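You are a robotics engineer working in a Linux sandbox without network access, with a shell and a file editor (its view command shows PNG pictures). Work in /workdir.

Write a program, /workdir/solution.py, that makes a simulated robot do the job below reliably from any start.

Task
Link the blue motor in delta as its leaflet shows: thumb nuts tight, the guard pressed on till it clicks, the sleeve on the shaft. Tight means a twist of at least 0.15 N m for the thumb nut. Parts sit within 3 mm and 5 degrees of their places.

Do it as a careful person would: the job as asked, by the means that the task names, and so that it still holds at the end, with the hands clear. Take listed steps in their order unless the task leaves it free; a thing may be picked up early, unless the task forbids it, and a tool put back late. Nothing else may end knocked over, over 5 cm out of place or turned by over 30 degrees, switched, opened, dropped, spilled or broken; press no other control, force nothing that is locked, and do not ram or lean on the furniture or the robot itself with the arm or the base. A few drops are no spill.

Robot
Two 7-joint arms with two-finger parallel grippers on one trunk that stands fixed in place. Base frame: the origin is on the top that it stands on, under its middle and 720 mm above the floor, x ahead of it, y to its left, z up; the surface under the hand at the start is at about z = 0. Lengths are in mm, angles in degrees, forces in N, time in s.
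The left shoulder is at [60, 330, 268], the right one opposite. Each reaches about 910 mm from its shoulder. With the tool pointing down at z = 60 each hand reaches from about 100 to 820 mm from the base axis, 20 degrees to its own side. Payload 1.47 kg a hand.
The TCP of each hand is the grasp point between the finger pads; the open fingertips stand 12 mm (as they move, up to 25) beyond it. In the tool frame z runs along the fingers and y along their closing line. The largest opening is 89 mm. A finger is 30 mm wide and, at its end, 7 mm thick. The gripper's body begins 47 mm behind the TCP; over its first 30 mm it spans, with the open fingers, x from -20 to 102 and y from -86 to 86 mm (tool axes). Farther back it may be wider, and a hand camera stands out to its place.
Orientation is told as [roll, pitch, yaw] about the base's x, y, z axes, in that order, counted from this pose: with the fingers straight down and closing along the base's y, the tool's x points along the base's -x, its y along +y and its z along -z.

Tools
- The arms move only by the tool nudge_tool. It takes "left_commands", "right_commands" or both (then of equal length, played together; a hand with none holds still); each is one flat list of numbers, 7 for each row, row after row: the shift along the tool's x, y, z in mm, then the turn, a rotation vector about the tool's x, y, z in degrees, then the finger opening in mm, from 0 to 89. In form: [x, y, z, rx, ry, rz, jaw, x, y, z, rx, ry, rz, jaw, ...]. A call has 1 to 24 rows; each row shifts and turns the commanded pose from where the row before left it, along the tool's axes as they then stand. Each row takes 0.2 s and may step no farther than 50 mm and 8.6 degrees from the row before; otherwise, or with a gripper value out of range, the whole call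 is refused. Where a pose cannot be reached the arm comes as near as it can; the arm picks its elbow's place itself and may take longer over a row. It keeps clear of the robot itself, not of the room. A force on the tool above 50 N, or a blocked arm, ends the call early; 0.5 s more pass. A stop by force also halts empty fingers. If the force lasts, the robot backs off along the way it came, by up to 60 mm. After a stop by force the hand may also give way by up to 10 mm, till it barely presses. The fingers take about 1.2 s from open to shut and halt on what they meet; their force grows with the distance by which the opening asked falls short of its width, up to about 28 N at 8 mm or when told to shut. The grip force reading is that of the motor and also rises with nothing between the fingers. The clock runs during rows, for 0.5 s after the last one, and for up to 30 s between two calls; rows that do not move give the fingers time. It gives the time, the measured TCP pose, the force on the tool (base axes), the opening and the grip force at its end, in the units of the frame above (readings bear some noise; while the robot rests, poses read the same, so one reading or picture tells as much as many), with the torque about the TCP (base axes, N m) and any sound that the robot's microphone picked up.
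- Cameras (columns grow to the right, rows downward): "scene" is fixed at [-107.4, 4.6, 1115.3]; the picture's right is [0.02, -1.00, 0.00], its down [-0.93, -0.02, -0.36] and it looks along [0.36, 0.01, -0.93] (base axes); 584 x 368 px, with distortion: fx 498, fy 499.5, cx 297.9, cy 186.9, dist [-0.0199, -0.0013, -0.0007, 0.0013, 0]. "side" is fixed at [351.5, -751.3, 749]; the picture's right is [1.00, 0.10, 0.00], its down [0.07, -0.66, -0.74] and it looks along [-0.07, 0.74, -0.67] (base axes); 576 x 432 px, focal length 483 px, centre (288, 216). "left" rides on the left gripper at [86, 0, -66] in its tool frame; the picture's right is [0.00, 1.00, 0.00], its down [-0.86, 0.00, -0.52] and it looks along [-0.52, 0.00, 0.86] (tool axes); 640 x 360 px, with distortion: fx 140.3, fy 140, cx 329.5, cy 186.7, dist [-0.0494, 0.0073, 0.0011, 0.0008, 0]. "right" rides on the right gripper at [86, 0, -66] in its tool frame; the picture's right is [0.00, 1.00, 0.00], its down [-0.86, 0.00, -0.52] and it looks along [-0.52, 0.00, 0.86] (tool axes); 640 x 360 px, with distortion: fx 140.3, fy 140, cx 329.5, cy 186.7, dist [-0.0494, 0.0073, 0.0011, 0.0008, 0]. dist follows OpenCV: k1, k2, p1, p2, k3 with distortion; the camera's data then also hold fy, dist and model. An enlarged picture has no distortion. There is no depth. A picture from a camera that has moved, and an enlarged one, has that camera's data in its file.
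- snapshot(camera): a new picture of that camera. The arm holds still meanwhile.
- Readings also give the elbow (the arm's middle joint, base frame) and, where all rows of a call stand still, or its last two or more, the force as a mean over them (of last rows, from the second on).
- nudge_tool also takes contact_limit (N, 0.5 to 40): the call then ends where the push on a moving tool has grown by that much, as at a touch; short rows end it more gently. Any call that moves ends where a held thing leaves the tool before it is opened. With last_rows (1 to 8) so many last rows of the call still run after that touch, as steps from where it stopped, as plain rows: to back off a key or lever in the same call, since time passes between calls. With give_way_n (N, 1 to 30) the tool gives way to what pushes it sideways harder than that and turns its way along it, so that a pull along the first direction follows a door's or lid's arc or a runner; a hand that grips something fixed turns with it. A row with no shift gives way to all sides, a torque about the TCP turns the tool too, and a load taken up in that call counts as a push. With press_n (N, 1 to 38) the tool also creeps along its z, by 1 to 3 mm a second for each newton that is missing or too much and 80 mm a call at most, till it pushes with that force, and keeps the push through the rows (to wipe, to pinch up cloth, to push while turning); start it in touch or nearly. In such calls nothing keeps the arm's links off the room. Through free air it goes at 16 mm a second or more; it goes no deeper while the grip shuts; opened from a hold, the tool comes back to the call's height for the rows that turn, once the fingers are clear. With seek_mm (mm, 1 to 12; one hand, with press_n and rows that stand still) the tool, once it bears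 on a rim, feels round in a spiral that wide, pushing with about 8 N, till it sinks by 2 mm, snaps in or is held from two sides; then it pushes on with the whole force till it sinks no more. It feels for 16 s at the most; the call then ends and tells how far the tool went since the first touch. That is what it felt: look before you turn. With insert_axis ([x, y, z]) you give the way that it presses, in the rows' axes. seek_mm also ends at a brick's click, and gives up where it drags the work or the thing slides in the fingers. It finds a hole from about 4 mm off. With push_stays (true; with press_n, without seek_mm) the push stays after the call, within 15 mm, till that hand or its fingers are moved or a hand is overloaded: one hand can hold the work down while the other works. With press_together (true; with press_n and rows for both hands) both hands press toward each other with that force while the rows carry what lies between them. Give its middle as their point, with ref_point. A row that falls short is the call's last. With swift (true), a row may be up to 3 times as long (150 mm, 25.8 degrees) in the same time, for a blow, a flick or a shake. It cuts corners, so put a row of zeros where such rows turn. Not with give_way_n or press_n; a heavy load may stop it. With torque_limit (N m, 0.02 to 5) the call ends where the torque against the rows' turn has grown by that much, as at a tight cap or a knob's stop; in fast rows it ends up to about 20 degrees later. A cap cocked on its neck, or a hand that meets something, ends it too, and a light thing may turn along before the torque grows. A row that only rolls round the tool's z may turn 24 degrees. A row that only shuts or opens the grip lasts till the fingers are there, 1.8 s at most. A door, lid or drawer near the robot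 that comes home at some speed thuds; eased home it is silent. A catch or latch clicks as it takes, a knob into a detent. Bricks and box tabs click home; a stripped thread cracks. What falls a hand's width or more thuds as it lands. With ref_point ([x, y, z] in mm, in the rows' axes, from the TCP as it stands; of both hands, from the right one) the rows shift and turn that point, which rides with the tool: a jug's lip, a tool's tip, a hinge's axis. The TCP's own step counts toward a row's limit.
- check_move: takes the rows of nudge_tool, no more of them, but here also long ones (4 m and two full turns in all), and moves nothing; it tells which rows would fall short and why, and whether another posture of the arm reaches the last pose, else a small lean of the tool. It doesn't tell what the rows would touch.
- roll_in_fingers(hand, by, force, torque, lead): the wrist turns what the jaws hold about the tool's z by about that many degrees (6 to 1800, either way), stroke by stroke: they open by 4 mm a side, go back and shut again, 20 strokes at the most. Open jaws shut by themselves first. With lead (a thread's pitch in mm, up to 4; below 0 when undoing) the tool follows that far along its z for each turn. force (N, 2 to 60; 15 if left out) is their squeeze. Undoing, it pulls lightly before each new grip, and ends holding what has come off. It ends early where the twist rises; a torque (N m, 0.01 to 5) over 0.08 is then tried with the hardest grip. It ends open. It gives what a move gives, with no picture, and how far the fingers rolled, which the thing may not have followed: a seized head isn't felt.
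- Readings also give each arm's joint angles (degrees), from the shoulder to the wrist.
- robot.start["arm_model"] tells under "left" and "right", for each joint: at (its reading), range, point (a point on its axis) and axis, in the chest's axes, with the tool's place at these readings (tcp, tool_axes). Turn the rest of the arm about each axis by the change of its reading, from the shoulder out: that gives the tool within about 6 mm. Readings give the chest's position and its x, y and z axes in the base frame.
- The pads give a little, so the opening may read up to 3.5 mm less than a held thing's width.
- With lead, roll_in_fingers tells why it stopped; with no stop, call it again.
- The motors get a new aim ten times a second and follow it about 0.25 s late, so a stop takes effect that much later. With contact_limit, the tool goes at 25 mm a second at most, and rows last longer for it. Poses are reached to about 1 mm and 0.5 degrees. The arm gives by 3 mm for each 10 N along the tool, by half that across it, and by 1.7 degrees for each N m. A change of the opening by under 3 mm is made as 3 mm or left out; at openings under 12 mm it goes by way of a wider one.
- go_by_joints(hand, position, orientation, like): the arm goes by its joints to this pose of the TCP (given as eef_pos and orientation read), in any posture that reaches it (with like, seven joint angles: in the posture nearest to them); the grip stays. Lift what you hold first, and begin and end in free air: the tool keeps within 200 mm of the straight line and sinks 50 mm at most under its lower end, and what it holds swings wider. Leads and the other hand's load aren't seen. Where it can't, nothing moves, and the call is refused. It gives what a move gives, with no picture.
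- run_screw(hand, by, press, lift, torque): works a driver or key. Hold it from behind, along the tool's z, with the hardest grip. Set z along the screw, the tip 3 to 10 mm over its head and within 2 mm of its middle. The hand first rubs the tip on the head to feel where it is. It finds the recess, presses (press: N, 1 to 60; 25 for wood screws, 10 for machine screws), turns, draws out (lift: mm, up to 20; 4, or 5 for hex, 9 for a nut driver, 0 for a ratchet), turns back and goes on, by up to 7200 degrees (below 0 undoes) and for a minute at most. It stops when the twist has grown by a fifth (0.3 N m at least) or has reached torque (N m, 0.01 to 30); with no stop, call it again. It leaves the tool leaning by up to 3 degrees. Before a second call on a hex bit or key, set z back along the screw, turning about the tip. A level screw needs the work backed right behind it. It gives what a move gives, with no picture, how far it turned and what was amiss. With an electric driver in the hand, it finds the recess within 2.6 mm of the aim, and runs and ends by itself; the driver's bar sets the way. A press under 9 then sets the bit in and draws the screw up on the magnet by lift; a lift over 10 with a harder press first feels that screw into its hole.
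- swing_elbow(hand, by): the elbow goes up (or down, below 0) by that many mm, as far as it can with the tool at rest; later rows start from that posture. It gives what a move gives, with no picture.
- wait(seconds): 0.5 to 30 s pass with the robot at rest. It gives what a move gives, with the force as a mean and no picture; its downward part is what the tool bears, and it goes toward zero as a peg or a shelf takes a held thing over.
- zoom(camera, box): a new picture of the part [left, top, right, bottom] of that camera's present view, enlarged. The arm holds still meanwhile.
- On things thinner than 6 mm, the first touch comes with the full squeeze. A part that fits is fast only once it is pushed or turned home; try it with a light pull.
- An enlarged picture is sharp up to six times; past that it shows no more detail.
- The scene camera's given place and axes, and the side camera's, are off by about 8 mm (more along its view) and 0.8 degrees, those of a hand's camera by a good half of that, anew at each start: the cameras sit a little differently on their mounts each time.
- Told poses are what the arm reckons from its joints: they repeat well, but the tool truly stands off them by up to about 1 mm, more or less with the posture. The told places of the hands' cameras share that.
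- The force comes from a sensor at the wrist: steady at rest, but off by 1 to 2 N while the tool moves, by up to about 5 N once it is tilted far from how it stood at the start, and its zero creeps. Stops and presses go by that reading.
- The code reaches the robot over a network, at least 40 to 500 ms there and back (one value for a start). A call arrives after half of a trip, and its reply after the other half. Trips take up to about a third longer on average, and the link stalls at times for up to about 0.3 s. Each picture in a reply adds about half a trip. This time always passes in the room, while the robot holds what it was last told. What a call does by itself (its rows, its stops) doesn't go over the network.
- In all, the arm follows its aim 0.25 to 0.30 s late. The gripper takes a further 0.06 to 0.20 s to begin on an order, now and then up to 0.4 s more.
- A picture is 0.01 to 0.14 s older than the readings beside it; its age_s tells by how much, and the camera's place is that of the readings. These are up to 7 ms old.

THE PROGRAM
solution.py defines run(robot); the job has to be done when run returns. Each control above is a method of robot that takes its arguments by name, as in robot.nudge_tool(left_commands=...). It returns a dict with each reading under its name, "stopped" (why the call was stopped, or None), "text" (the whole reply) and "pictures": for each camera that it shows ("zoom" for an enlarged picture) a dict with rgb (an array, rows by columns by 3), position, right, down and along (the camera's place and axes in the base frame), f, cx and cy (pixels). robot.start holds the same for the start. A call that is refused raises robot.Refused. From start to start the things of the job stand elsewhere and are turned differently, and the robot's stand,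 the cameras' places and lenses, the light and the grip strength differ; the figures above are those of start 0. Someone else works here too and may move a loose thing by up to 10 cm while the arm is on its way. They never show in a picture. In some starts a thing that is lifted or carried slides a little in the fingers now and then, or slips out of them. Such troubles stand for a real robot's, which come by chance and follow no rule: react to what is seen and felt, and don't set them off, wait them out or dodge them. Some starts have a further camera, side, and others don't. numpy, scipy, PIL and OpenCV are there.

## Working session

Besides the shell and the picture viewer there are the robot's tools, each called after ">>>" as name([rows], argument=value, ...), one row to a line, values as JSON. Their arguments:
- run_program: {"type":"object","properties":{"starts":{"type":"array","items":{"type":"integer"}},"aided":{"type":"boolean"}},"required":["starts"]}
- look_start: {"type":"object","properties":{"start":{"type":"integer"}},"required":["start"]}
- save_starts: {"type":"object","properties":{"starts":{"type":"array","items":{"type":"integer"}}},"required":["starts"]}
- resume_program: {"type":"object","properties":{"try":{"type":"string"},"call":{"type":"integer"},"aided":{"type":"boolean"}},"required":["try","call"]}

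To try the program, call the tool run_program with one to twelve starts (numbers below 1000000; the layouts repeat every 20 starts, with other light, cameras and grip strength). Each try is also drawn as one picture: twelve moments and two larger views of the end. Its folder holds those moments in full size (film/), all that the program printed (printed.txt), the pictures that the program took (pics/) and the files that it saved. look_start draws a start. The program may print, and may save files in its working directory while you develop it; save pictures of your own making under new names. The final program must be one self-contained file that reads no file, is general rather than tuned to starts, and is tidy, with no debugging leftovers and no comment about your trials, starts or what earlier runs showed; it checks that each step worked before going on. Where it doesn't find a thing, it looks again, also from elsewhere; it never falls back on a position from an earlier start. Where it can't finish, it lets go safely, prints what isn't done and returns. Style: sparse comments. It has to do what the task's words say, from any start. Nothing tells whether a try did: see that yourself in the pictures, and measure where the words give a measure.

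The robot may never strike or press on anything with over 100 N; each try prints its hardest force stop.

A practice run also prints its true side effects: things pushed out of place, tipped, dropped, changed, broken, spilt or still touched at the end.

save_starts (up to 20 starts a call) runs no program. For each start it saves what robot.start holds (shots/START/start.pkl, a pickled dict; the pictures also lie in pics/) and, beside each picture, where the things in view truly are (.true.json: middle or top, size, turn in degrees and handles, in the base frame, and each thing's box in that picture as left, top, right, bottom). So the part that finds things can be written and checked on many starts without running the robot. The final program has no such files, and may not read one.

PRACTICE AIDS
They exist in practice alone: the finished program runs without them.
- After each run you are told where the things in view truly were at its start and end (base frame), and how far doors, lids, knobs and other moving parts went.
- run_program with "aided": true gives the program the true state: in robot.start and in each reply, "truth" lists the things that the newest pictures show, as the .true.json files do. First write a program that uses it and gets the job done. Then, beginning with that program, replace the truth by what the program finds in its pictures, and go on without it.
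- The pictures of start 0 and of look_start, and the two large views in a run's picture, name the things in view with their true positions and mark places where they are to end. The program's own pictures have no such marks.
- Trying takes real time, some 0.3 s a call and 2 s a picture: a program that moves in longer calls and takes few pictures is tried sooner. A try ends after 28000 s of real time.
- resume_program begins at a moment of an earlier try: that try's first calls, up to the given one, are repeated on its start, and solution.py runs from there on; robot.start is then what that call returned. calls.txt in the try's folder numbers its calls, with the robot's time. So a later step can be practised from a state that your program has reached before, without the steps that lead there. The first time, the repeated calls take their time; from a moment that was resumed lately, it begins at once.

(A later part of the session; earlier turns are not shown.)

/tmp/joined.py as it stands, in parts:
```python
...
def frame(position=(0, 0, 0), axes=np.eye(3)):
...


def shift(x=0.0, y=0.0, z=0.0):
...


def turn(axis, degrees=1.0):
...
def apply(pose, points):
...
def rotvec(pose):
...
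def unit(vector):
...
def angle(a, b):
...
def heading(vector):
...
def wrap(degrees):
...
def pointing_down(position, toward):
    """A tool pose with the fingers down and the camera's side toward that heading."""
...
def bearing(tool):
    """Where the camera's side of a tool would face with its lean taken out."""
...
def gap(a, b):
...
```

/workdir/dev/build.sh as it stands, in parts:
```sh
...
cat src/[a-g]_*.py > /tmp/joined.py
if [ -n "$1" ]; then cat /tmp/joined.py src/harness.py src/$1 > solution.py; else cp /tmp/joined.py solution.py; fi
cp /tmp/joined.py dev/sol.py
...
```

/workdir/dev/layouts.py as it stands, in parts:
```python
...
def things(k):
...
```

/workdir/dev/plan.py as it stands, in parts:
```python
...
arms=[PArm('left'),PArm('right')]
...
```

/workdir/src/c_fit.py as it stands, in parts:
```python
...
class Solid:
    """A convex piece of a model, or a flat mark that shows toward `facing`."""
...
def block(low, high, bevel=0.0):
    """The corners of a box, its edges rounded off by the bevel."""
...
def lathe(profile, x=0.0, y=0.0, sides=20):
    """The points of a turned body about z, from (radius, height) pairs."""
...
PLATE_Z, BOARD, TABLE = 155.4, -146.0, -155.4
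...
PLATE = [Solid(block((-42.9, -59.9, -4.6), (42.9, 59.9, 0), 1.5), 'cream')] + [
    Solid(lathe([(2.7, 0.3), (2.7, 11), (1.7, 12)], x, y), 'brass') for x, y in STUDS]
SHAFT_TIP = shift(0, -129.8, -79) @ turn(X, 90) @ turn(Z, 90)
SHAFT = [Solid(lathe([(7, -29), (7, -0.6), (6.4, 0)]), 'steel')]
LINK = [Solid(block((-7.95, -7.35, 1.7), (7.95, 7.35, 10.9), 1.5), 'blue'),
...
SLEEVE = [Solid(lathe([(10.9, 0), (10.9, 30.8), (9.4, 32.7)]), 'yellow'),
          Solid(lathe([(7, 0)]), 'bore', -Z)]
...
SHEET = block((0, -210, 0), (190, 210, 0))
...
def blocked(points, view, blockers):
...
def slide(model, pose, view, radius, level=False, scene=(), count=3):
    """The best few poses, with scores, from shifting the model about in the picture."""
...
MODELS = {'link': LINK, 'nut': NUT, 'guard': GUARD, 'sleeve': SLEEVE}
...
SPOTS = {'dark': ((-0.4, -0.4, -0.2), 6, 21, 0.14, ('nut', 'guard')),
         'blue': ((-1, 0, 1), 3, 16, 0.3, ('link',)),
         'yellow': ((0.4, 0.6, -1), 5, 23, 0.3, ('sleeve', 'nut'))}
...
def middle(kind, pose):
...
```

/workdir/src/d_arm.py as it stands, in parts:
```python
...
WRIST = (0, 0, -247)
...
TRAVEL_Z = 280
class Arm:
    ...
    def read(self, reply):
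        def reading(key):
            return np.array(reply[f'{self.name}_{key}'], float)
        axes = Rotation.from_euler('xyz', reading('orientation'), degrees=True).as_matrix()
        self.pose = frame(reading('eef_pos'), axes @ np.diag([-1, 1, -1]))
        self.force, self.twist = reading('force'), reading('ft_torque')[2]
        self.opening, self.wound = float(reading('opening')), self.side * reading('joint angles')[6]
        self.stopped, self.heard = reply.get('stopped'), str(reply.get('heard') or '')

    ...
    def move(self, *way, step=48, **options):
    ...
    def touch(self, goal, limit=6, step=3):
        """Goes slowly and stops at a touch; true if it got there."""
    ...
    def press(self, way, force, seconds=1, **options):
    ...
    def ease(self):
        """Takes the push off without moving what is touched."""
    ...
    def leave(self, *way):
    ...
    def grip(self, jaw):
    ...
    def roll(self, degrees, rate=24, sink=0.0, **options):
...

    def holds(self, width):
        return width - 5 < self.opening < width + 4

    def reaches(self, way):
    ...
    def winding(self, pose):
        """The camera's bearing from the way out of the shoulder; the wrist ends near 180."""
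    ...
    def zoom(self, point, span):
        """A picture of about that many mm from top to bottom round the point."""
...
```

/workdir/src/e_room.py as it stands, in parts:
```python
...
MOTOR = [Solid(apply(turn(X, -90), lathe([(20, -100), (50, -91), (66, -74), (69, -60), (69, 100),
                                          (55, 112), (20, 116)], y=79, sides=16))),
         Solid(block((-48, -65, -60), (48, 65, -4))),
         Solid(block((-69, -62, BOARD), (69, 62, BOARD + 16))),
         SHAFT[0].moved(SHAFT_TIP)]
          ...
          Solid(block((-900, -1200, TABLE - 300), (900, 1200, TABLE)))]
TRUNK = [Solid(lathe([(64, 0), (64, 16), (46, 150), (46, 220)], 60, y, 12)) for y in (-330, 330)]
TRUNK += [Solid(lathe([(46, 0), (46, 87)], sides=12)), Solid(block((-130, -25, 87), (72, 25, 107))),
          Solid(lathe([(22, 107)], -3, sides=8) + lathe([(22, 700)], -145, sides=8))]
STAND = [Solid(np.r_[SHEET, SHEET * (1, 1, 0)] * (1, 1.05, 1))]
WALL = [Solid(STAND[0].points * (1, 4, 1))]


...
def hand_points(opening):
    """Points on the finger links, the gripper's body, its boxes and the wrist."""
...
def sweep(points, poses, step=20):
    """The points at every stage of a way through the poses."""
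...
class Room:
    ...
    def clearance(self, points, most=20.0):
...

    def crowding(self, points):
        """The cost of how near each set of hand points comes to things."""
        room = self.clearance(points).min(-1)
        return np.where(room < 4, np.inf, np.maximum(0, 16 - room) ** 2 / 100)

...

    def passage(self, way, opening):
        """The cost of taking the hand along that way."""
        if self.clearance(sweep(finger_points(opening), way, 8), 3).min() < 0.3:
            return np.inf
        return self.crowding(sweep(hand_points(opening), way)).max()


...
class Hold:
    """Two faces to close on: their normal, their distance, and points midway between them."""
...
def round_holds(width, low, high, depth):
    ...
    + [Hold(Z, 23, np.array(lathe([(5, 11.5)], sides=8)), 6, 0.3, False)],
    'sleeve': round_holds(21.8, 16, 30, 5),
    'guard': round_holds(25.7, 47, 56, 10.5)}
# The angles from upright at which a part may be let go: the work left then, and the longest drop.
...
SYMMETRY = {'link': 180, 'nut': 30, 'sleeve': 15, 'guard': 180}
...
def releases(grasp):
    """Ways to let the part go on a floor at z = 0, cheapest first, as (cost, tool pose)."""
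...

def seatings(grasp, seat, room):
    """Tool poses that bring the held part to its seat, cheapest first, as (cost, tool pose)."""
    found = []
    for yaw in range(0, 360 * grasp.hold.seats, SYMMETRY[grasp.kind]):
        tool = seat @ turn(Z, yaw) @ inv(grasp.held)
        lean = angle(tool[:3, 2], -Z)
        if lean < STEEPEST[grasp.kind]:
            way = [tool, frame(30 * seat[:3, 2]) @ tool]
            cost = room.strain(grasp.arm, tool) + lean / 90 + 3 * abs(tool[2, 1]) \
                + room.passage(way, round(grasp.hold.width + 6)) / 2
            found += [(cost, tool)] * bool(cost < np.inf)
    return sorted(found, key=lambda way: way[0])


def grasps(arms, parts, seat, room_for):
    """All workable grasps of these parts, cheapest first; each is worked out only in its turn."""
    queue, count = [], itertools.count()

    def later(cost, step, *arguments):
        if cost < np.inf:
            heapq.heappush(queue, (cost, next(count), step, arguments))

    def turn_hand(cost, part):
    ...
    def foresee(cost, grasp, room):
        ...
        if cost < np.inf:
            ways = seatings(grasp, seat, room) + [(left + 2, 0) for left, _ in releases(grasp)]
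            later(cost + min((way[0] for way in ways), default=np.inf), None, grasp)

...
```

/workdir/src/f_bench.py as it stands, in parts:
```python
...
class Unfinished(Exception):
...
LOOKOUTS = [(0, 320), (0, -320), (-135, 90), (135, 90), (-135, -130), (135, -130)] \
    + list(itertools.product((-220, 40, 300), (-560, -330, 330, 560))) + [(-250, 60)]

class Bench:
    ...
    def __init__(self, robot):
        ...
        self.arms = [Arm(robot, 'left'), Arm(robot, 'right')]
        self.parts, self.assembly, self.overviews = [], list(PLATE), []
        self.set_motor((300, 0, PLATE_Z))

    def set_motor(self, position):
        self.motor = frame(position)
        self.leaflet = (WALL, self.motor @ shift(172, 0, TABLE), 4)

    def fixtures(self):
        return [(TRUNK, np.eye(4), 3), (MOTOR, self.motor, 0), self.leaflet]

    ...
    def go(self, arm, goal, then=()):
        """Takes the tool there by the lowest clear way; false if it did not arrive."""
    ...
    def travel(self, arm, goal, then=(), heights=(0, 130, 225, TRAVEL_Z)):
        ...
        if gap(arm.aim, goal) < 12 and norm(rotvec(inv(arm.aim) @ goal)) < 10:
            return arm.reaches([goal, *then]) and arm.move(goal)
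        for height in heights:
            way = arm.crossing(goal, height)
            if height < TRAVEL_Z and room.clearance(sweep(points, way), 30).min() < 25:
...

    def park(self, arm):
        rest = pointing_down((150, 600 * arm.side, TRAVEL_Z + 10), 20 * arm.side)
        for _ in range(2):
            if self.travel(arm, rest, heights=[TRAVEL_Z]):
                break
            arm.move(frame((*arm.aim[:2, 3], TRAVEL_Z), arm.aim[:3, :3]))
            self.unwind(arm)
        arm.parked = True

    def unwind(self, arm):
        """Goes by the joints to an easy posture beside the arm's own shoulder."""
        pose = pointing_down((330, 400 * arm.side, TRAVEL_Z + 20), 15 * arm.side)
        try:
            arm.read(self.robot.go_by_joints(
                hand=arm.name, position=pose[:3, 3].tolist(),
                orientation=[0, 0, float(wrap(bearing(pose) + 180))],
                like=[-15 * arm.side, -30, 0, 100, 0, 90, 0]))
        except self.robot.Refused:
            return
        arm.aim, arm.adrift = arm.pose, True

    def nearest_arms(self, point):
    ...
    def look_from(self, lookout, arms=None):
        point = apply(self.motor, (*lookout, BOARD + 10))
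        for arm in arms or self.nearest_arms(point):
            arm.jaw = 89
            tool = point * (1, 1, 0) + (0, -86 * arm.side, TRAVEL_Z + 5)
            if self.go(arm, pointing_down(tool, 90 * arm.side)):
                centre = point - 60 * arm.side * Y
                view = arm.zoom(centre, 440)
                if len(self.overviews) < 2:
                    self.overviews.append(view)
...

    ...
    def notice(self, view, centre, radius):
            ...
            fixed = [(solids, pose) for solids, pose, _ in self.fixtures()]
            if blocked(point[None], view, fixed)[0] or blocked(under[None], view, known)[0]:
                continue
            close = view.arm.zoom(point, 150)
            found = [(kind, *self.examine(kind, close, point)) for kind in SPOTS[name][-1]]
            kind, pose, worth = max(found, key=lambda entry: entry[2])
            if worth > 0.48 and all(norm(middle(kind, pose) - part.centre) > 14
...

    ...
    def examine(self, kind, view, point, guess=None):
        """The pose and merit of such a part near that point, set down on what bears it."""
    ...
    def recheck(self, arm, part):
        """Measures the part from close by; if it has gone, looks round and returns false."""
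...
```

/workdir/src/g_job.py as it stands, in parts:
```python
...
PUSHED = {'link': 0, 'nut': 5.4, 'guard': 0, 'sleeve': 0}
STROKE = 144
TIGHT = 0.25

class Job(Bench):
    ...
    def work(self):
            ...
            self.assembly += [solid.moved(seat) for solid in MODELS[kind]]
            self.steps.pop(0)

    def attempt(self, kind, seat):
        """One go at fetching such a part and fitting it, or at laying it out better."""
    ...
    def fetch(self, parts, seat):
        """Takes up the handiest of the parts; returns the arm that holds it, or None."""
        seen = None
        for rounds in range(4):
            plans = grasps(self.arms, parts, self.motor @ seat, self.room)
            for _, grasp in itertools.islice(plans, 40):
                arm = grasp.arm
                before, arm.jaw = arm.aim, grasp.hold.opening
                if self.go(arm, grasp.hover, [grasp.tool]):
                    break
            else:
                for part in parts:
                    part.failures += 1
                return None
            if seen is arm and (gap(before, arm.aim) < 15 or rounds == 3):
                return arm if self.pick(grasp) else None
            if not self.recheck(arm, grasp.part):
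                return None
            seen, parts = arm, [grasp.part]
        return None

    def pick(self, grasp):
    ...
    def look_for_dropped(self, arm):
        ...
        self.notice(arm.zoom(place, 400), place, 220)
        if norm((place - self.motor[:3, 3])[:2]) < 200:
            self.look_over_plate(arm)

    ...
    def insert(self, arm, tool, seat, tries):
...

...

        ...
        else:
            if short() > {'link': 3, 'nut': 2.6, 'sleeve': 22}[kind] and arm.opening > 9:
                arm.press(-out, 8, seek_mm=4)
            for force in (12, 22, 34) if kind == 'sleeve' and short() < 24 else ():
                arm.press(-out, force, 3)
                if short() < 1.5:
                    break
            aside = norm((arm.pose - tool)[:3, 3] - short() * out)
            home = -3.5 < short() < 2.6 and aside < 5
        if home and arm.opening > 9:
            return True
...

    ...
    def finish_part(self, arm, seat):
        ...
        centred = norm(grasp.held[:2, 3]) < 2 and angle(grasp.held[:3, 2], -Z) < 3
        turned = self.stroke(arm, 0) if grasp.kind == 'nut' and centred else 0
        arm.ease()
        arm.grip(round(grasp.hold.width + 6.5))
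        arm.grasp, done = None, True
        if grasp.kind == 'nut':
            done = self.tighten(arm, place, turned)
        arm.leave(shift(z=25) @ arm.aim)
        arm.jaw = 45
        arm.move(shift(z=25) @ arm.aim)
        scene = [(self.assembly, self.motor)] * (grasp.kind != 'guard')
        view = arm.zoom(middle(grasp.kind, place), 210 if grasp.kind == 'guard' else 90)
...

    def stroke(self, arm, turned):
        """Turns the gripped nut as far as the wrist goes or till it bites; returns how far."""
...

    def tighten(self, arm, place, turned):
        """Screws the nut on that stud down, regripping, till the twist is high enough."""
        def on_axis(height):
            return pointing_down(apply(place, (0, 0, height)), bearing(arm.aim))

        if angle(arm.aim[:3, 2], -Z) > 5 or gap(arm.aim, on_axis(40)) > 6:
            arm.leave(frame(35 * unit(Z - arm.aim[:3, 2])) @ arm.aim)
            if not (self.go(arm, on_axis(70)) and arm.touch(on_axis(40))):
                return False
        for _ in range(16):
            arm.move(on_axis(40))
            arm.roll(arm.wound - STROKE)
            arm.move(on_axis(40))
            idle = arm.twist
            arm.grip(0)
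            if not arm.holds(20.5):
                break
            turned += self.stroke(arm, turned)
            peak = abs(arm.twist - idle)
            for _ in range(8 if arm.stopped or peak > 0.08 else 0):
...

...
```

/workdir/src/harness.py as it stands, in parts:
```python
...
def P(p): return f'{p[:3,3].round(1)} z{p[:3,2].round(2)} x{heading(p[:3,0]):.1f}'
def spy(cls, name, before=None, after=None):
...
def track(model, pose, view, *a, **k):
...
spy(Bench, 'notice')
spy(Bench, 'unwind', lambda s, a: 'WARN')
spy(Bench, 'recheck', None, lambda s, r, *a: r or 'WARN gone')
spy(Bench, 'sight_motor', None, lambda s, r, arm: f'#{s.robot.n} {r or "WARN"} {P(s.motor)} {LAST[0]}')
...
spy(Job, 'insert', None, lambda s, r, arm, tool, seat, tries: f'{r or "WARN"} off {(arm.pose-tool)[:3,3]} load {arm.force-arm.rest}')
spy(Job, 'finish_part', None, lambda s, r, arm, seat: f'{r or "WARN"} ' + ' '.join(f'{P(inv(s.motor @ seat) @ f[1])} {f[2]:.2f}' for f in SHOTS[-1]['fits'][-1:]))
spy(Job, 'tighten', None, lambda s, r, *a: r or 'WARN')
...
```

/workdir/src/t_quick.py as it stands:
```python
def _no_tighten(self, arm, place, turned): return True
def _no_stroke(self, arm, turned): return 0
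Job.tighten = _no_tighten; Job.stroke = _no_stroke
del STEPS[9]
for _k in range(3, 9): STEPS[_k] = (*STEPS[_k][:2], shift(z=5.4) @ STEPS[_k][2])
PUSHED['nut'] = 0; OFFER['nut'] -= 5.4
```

View /workdir/pics/show.png

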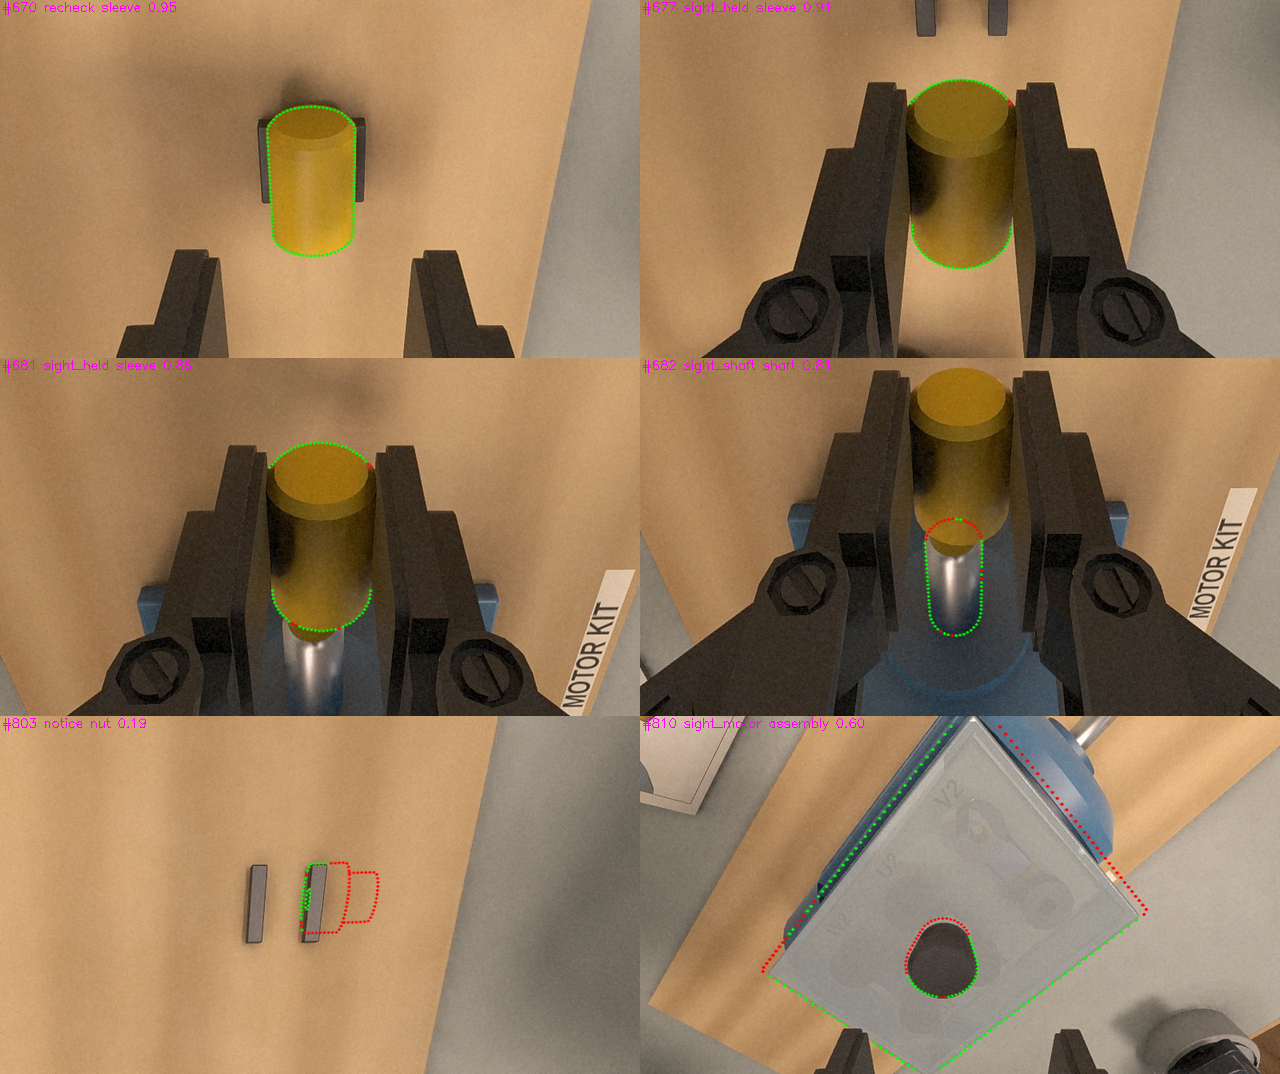

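```bash
cd /workdir && python3 - <<'EOF'
def sub(path, *pairs):
    s=open(path).read()
    for a,b in pairs:
        assert s.count(a)==1,(path,a,s.count(a))
        s=s.replace(a,b)
    open(path,'w').write(s)

sub('src/d_arm.py',
("""        self.force, self.twist = reading('force'), reading('ft_torque')[2]
""","""        self.force, self.twist = reading('force'), reading('ft_torque')[2]
        self.elbow = reading('elbow')
"""),
("""    def holds(self, width):""","""    def raise_elbow(self):
        aside = unit(np.cross(apply(self.pose, WRIST) - self.shoulder, Z))
        if abs((self.elbow - self.shoulder) @ aside) > 70 or self.elbow[2] < 400:
            try:
                self.read(self.robot.swing_elbow(hand=self.name, by=300))
            except self.robot.Refused:
                return
            self.aim, self.adrift = self.pose, True

    def holds(self, width):"""),
("""        return (max(0, 300 - stretch) + max(0, stretch - 600)) / 150 + stretch / 3000 \\
            + (self.winding(pose) / 170) ** 4 + 0.25 * away / (away + 40) + 0.3 * self.parked
""","""        beyond = max(0, -self.side * pose[1, 3] - 40)
        return (max(0, 270 - stretch) + max(0, stretch - 600) + beyond) / 150 + stretch / 3000 \\
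            + (self.winding(pose) / 170) ** 4 + 0.25 * away / (away + 40) + 0.2 * self.parked
"""))

sub('src/e_room.py',
("""TRUNK = [Solid(lathe([(64, 0), (64, 16), (46, 150), (46, 220)], 60, y, 12)) for y in (-330, 330)]
TRUNK += [Solid(lathe([(46, 0), (46, 87)], sides=12)), Solid(block((-130, -25, 87), (72, 25, 107))),
          Solid(lathe([(22, 107)], -3, sides=8) + lathe([(22, 700)], -145, sides=8))]
STAND = [Solid(np.r_[SHEET, SHEET * (1, 1, 0)] * (1, 1.05, 1))]
WALL = [Solid(STAND[0].points * (1, 4, 1))]
""","""WALL = [Solid(block((350, -1200, TABLE), (450, 1200, 900)))]
BASES = [Solid(lathe([(64, 0), (64, 16), (46, 150), (46, 220)], 60, y, 12)) for y in (-330, 330)]
MAST = [Solid(lathe([(46, 0), (46, 87)], sides=12)), Solid(block((-130, -25, 87), (72, 25, 107))),
        Solid(lathe([(22, 107)], -3, sides=8) + lathe([(22, 700)], -145, sides=8))]
STAND = [Solid(np.r_[SHEET, SHEET * (1, 1, 0)] * (1, 1.05, 1))]
ANY_STAND = [Solid(STAND[0].points * (1, 4, 1))]
"""),
("""    def crowding(self, points):
        \"\"\"The cost of how near each set of hand points comes to things.\"\"\"
        room = self.clearance(points).min(-1)
        return np.where(room < 4, np.inf,""","""    def crowding(self, points, least=4):
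        \"\"\"The cost of how near each set of hand points comes to things.\"\"\"
        room = self.clearance(points).min(-1)
        return np.where(room < least, np.inf,"""),
("""    def passage(self, way, opening):""","""    def passage(self, way, opening, least=4):"""),
("""        return self.crowding(sweep(hand_points(opening), way)).max()""","""        return self.crowding(sweep(hand_points(opening), way), least).max()"""),
("""    'sleeve': round_holds(21.8, 16, 30, 5),""","""    'sleeve': round_holds(21.8, 16, 30, 5)
    + [Hold(Z, 32.7, np.array(lathe([(5, 16.3)], sides=8)), 6, 0.3, False)],"""),
("""def seatings(grasp, seat, room):
    \"\"\"Tool poses that bring the held part to its seat, cheapest first, as (cost, tool pose).\"\"\"
    found = []
    for yaw in range(0, 360 * grasp.hold.seats, SYMMETRY[grasp.kind]):""","""def seatings(grasp, seat, room, least=3):
    \"\"\"Tool poses that bring the held part to its seat, cheapest first, as (cost, tool pose).\"\"\"
    found = []
    if not grasp.hold.seats or grasp.kind == 'sleeve' and grasp.arm.side > 0:
        return found
    for yaw in range(0, 360, SYMMETRY[grasp.kind]):"""),
("""                + room.passage(way, round(grasp.hold.width + 6)) / 2""","""                + room.passage(way, round(grasp.hold.width + 6), least) / 2"""),
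("""            ways = seatings(grasp, seat, room) + [(left + 2, 0) for left, _ in releases(grasp)]""",
"""            ways = seatings(grasp, seat, room, 8) + [(left + 2, 0) for left, _ in releases(grasp)]"""),
("""def grasps(arms, parts, seat, room_for):""","""def pusher(point, way, lean):
    \"\"\"The tool pose at which the shut fingertips push that way on the point.\"\"\"
    return pointing_down(point, heading(-way)) @ turn(Y, -lean) @ shift(14, 0, -24)


def grasps(arms, parts, seat, room_for):"""))

sub('src/f_bench.py',
("""    + list(itertools.product((-220, 40, 300), (-560, -330, 330, 560))) + [(-250, 60)]""",
 """    + list(itertools.product((-200, 40, 250), (-540, -330, 330, 540))) + [(-250, 60)]"""),
("""        self.parts, self.assembly, self.overviews = [], list(PLATE), []
""","""        self.parts, self.assembly, self.overviews = [], list(PLATE), []
        self.wanted = set(MODELS)
"""),
("""        self.leaflet = (WALL, self.motor""","""        self.leaflet = (ANY_STAND, self.motor"""),
("""        return [(TRUNK, np.eye(4), 3), (MOTOR, self.motor, 0), self.leaflet]""",
"""        return [(BASES, np.eye(4), 22), (MAST, np.eye(4), 3), (MOTOR + WALL, self.motor, 0),
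                self.leaflet]"""),
("""            return arm.reaches([goal, *then]) and arm.move(goal)
        for height in heights:""","""            return arm.reaches([goal, *then]) and arm.move(goal)
        arm.raise_elbow()
        for height in heights:"""),
("""            return arm.move(*way, shift(z=-drops[max(0, near.argmax() - 1)]) @ way[-1]) \\
                and arm.move(goal, contact_limit=8)
        return False
""","""            above = shift(z=-drops[max(0, near.argmax() - 1)]) @ way[-1]
            if not arm.move(*way, above):
                return False
            if arm.move(goal, contact_limit=8):
                return True
            arm.leave(above)
            return False
        return False
"""),
("""        for _ in range(2):
            if self.travel(arm, rest, heights=[TRAVEL_Z]):
                break
            arm.move(frame((*arm.aim[:2, 3], TRAVEL_Z), arm.aim[:3, :3]))
            self.unwind(arm)
        arm.parked = True

    def unwind(self, arm):
        \"\"\"Goes by the joints to an easy posture beside the arm's own shoulder.\"\"\"
        pose = pointing_down((330, 400 * arm.side, TRAVEL_Z + 20), 15 * arm.side)
        try:
            arm.read(self.robot.go_by_joints(
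                hand=arm.name, position=pose[:3, 3].tolist(),
                orientation=[0, 0, float(wrap(bearing(pose) + 180))],
                like=[-15 * arm.side, -30, 0, 100, 0, 90, 0]))
        except self.robot.Refused:
            return
        arm.aim, arm.adrift = arm.pose, True
""","""        if not self.travel(arm, rest, heights=(TRAVEL_Z, 225, 130)):
            self.travel(arm, pointing_down((330, 250 * arm.side, TRAVEL_Z), 0))
            self.travel(arm, rest, heights=[TRAVEL_Z])
        arm.raise_elbow()
        arm.parked = True
"""),
("""        point = apply(self.motor, (*lookout, BOARD + 10))
        for arm in arms or self.nearest_arms(point):
            arm.jaw = 89
            tool = point * (1, 1, 0) + (0, -86 * arm.side, TRAVEL_Z + 5)
            if self.go(arm, pointing_down(tool, 90 * arm.side)):
""","""        point = apply(self.motor, (*lookout, BOARD + 10))
        x, y = np.clip(point[0], 170, self.motor[0, 3] + 170), np.clip(point[1], -640, 640)
        for arm in arms or self.nearest_arms(point):
            arm.jaw = 89
            tool = pointing_down((x, y - 86 * arm.side, TRAVEL_Z + 5), 90 * arm.side)
            tool[0, 3] += 130 * (norm((tool[:3, 3] - arm.shoulder)[:2]) < 200)
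            if self.go(arm, tool):
"""),
("""            if blocked(point[None], view, fixed)[0] or blocked(under[None], view, known)[0]:
                continue
            close = view.arm.zoom(point, 150)
            found = [(kind, *self.examine(kind, close, point)) for kind in SPOTS[name][-1]]
""","""            kinds = [kind for kind in SPOTS[name][-1] if kind in self.wanted]
            if not kinds or blocked(point[None], view, fixed)[0] \\
                    or blocked(under[None], view, known)[0]:
                continue
            close = view.arm.zoom(point, 150)
            found = [(kind, *self.examine(kind, close, point)) for kind in kinds]
"""))

sub('src/g_job.py',
("""            self.steps.pop(0)
""","""            self.steps.pop(0)
            self.wanted = {kind for _, kind, _ in self.steps}
"""),
("""        seen = None
        for rounds in range(4):
            plans = grasps(self.arms, parts, self.motor @ seat, self.room)
            for _, grasp in itertools.islice(plans, 40):
                arm = grasp.arm
                before, arm.jaw = arm.aim, grasp.hold.opening
                if self.go(arm, grasp.hover, [grasp.tool]):
                    break
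            else:
                for part in parts:
                    part.failures += 1
                return None
            if seen is arm and (gap(before, arm.aim) < 15 or rounds == 3):
                return arm if self.pick(grasp) else None
            if not self.recheck(arm, grasp.part):
                return None
            seen, parts = arm, [grasp.part]
        return None
""","""        seen_by = seen_from = None
        for rounds in range(4):
            grasp = self.approach(parts, seat)
            if grasp is None:
                for part in parts:
                    part.failures += 1
                return None
            if seen_by is grasp.arm and (gap(seen_from, grasp.hover) < 15 or rounds == 3):
                return grasp.arm if self.pick(grasp) else None
            if not self.recheck(grasp.arm, grasp.part):
                return None
            seen_by, seen_from, parts = grasp.arm, grasp.hover, [grasp.part]
        return None

    def approach(self, parts, seat):
        \"\"\"Brings a hand over the best grasp that its arm can reach and leave again.\"\"\"
        refused = []
        for _, grasp in itertools.islice(grasps(self.arms, parts, self.motor @ seat, self.room), 400):
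            if any(other.arm is grasp.arm and other.part is grasp.part
                   and norm(rotvec(inv(other.tool) @ grasp.tool)) < 11 for other in refused):
                continue
            grasp.arm.jaw = grasp.hold.opening
            out = shift(z=max(0, 225 - grasp.hover[2, 3])) @ grasp.hover
            if self.go(grasp.arm, grasp.hover, [grasp.tool, grasp.hover, out]):
                return grasp
            refused.append(grasp)
            if len(refused) > 20:
                break
        return None
"""),
("""        if norm((place - self.motor[:3, 3])[:2]) < 200:""","""        if norm((place - self.motor[:3, 3])[:2]) < 200 and 'guard' in self.wanted:"""),
("""            if short() > {'link': 3, 'nut': 2.6, 'sleeve': 22}[kind] and arm.opening > 9:
                arm.press(-out, 8, seek_mm=4)
            for force in (12, 22, 34) if kind == 'sleeve' and short() < 24 else ():
                arm.press(-out, force, 3)
                if short() < 1.5:
                    break
            aside = norm((arm.pose - tool)[:3, 3] - short() * out)
            home = -3.5 < short() < 2.6 and aside < 5
""","""            if short() > SLACK[kind] and arm.opening > 9:
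                arm.press(-out, 8, seek_mm=4)
            aside = norm((arm.pose - tool)[:3, 3] - short() * out)
            home = -3.5 < short() < SLACK[kind] and aside < 5
"""),
("""STROKE = 144
""","""# How far short of that a part may stop and count as started.
SLACK = {'link': 2.6, 'nut': 2.6, 'sleeve': 19}
STROKE = 144
"""),
("""        turned = self.stroke(arm, 0) if grasp.kind == 'nut' and centred else 0
        arm.ease()
        arm.grip(round(grasp.hold.width + 6.5))
        arm.grasp, done = None, True
        if grasp.kind == 'nut':
            done = self.tighten(arm, place, turned)
""","""        turned = self.stroke(arm, 0) if grasp.kind == 'nut' and centred else 0
        arm.ease()
        arm.grip(round(grasp.hold.width + 6.5))
        arm.grasp, done = None, True
        if grasp.kind == 'sleeve':
            return self.push_home(arm, seat)
        if grasp.kind == 'nut':
            axis = (place[:3, 3] + (arm.pose @ grasp.held)[:3, 3]) / 2
            done = self.tighten(arm, np.array([*axis[:2], place[2, 3] + 40]), turned)
"""),
("""    def stroke(self, arm, turned):""","""    def lay_on(self, arm, point, way, back):
        \"\"\"Sets the shut fingertips against what lies near the point; returns their tool pose there.\"\"\"
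        arm.jaw = 0
        for lean in (15, 5, 25):
            tool = pusher(point, way, lean)
            if self.travel(arm, frame(-back * way) @ tool, [tool], (170, 225, TRAVEL_Z)):
                if not arm.touch(frame(25 * way) @ tool, 3.5):
                    return tool
                break
        raise Unfinished('the motor could not be held')

    def push_home(self, arm, seat):
        \"\"\"Pushes on the sleeve's end while the other hand backs the motor, which would slide.\"\"\"
        helper, way = self.arms[0], self.motor[:3, 1]
        arm.leave(shift(z=50) @ arm.aim)
        rear = self.lay_on(helper, apply(self.motor, MOTOR_REAR), -way, 25)
        end = self.lay_on(arm, apply(self.motor @ seat, (0, 0, 32.7)), way, 36)
        for _ in range(3):
            arm.press(way, 38, 3)
            yielded = (helper.pose - rear)[:3, 3] @ way
            short = (end - arm.pose)[:3, 3] @ way + yielded
            if short < 2:
                break
        for hand, back in ((arm, -way), (helper, way)):
            hand.leave(frame(20 * back) @ hand.pose)
        self.motor = frame(yielded * way) @ self.motor
        place = self.motor @ seat
        arm.jaw = 60
        arm.move(shift(z=45) @ arm.aim, frame(30 * way + 45 * Z) @ arm.aim)
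        pose, share = track(SLEEVE, place, arm.zoom(middle('sleeve', place), 90), 8)
        if share < 0.5:
            self.look_for_dropped(arm)
        elif short > 3:
            raise Unfinished('the sleeve does not go home')
        return share > 0.5

    def stroke(self, arm, turned):"""),
("""    def tighten(self, arm, place, turned):
        \"\"\"Screws the nut on that stud down, regripping, till the twist is high enough.\"\"\"
        def on_axis(height):
            return pointing_down(apply(place, (0, 0, height)), bearing(arm.aim))

        if angle(arm.aim[:3, 2], -Z) > 5 or gap(arm.aim, on_axis(40)) > 6:
            arm.leave(frame(35 * unit(Z - arm.aim[:3, 2])) @ arm.aim)
            if not (self.go(arm, on_axis(70)) and arm.touch(on_axis(40))):
                return False
        for _ in range(16):
            arm.move(on_axis(40))
            arm.roll(arm.wound - STROKE)
            arm.move(on_axis(40))
            idle = arm.twist
            arm.grip(0)
            if not arm.holds(20.5):
                break
            turned += self.stroke(arm, turned)
""","""    def tighten(self, arm, station, turned):
        \"\"\"Screws the nut under that point down, regripping, till the twist is high enough.\"\"\"
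        def upright(rise=0):
            return pointing_down(station + rise * Z, bearing(arm.aim))

        if angle(arm.aim[:3, 2], -Z) > 5 or gap(arm.aim, upright()) > 6:
            arm.leave(frame(35 * unit(Z - arm.aim[:3, 2])) @ arm.aim)
            if not (self.go(arm, upright(30)) and arm.touch(upright())):
                return False
        for _ in range(16):
            arm.move(upright())
            arm.roll(arm.wound - STROKE)
            arm.move(upright())
            idle = arm.twist
            arm.grip(0)
            if not arm.holds(20.5):
                break
            turned += self.stroke(arm, turned)
            station[:2] += 0.7 * (arm.pose[:2, 3] - station[:2])
"""))
sub('src/c_fit.py',("SHAFT = [","MOTOR_REAR = (0, 116, -79)\nSHAFT = ["))
sub('src/harness.py',("spy(Bench, 'unwind', lambda s, a: 'WARN')\n","spy(Job, 'lay_on', None, lambda s, r, arm, p, way, back: f'touch at {(arm.pose-r)[:3,3]@way:.1f}')\nspy(Job, 'push_home', None, lambda s, r, arm, seat: f'{r or \"WARN\"} {P(s.motor)}')\n"),
("""+ ' '.join(f'{P(inv(s.motor @ seat) @ f[1])}""","""+ ' '.join(f'{P(inv(s.motor @ seat) @ f[1])}"""))
sub('src/t_quick.py',("(self, arm, place, turned)","(self, arm, station, turned)"))
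EOF
cat dev/plan.py | head -60; dev/build.sh t_quick.py
```

```text
exec(open('/workdir/dev/viz.py').read())
import time
from layouts import things
class PArm(Arm):
    def __init__(s,name): s.parked=False; s.name=name; s.side=1 if name=='left' else -1; s.shoulder=np.array([60,330*s.side,268.])
arms=[PArm('left'),PArm('right')]
def poses(t,M):
    """candidate poses from truth (sign of tilt guessed from the board)"""
    kind=KIND[t['name']]; c=np.array(t['centre']); tilt=t['tilt']; out=[]
    if kind=='link':
        R0=turn(Z,t['yaw']+90)
        Rs=[R0] if tilt==0 else [turn(Z,t['yaw']+90)@turn(X,s) for s in(90,-90)] if tilt==90 else [R0@turn(a,s*tilt) for s in (1,-1) for a in (X,Y)]
    elif kind=='guard': Rs=[turn(Z,t['yaw']+90)]
    elif kind=='sleeve': Rs=[turn(Z,t['yaw'])@turn(Y,-90)]
    else: Rs=[turn(X,tilt)] if tilt!=90 else [turn(Z,t['yaw'])@turn(Y,s) for s in (90,-90)]
    for R in Rs:
        P=frame(c)@R@frame(-middle(kind,np.eye(4))); low=apply(P,corners(kind))[:,2].min()
        floor=0 if t['foot_top_z'][0]<5 else 9.4
        P=shift(z=floor-low+(.4 if kind=='sleeve' else 0))@P
        out.append(P)
    if kind=='link' and 0<tilt<90:
        out=[max(out,key=lambda P:Room([(GROUND[:1],M,0)]).clearance(apply(P,lattice(np.linspace(-28,28,15),(-7,0,7),[0]))).min())]
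    return out
def layout(k):
    T=things(k); m=[t for t in T if t['name']=='blue motor'][0]; l=[t for t in T if t['name']=='motor leaflet'][0]
    M=shift(m['centre'][0],m['centre'][1]+8,PLATE_Z); L=shift(l['centre'][0]-96,l['centre'][1],0)
    return M,L,[(KIND[t['name']],poses(t,M),t) for t in T if t['name'] in KIND]
LINKS=[s.moved(shift(0,y,0)) for y in(-40,0,40) for s in LINK]
NUTS=[s.moved(shift(x,y,1.6)) for x,y in STUDS for s in NUT]
if __name__=='__main__':
  for k in ([int(a) for a in sys.argv[1:]] or range(20)):
    M,L,items=layout(k); parts=[Part(kind,P[0]) for kind,P,t in items]
    for (kind,Ps,t),part in zip(items,parts):
        mounted={'link':LINKS[:4]+LINKS[8:],'nut':LINKS+NUTS[:8]+NUTS[12:],'guard':LINKS+NUTS,'sleeve':[s.moved(shift(z=-5.8)) for s in GUARD]}[kind]
        seat=M@{'link':shift(),'nut':shift(20,0,6),'guard':shift(z=-5.8),'sleeve':SHAFT_TIP@shift(z=-28.3)}[kind]
        def obs(p): return Room([(MOTOR,M,0),(GROUND,M,4.2*(kind=='sleeve')),(PLATE[:1]+mounted,M,0),(TRUNK,np.eye(4),3),(STAND,L,4)]+[(q.model,q.pose,1) for q in parts if q is not p and (q.kind in('guard','sleeve') or kind in('link','nut'))])
        for P in Ps:
            part.put(P); t0=time.time(); cost,g=next(grasps(arms,[part],seat,obs),(0,None)); dt=time.time()-t0
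            if g is None: print(k,kind,t['centre'],t['tilt'],'NONE',round(dt,1)); continue
            S=seatings(g,seat,obs(part)); R=releases(g)
            if cost>1.6 or len(sys.argv)==2:
                print(k,kind,(np.array(t['centre'])-M[:3,3])[:2].round(),t['tilt'],g.arm.name[0],'hold',HOLDS[kind].index(g.hold),'cost %.1f'%cost,'z',g.tool[:3,2],'skew %d'%(90-abs(90-angle(g.found[:3,:3]@g.hold.axis,Y))),'room %.0f'%obs(part).clearance(apply(g.tool,hand_points(g.hold.opening))).min(),'wind %d'%g.arm.winding(g.tool),'pad',apply(g.held,g.hold.patch.mean(0))[::2].round(1),'seat' ,[round(float(c),1) for c,_ in S[:1]],'rel',[round(float(c),1) for c,_ in R[:2]],'%.1fs'%dt)
```

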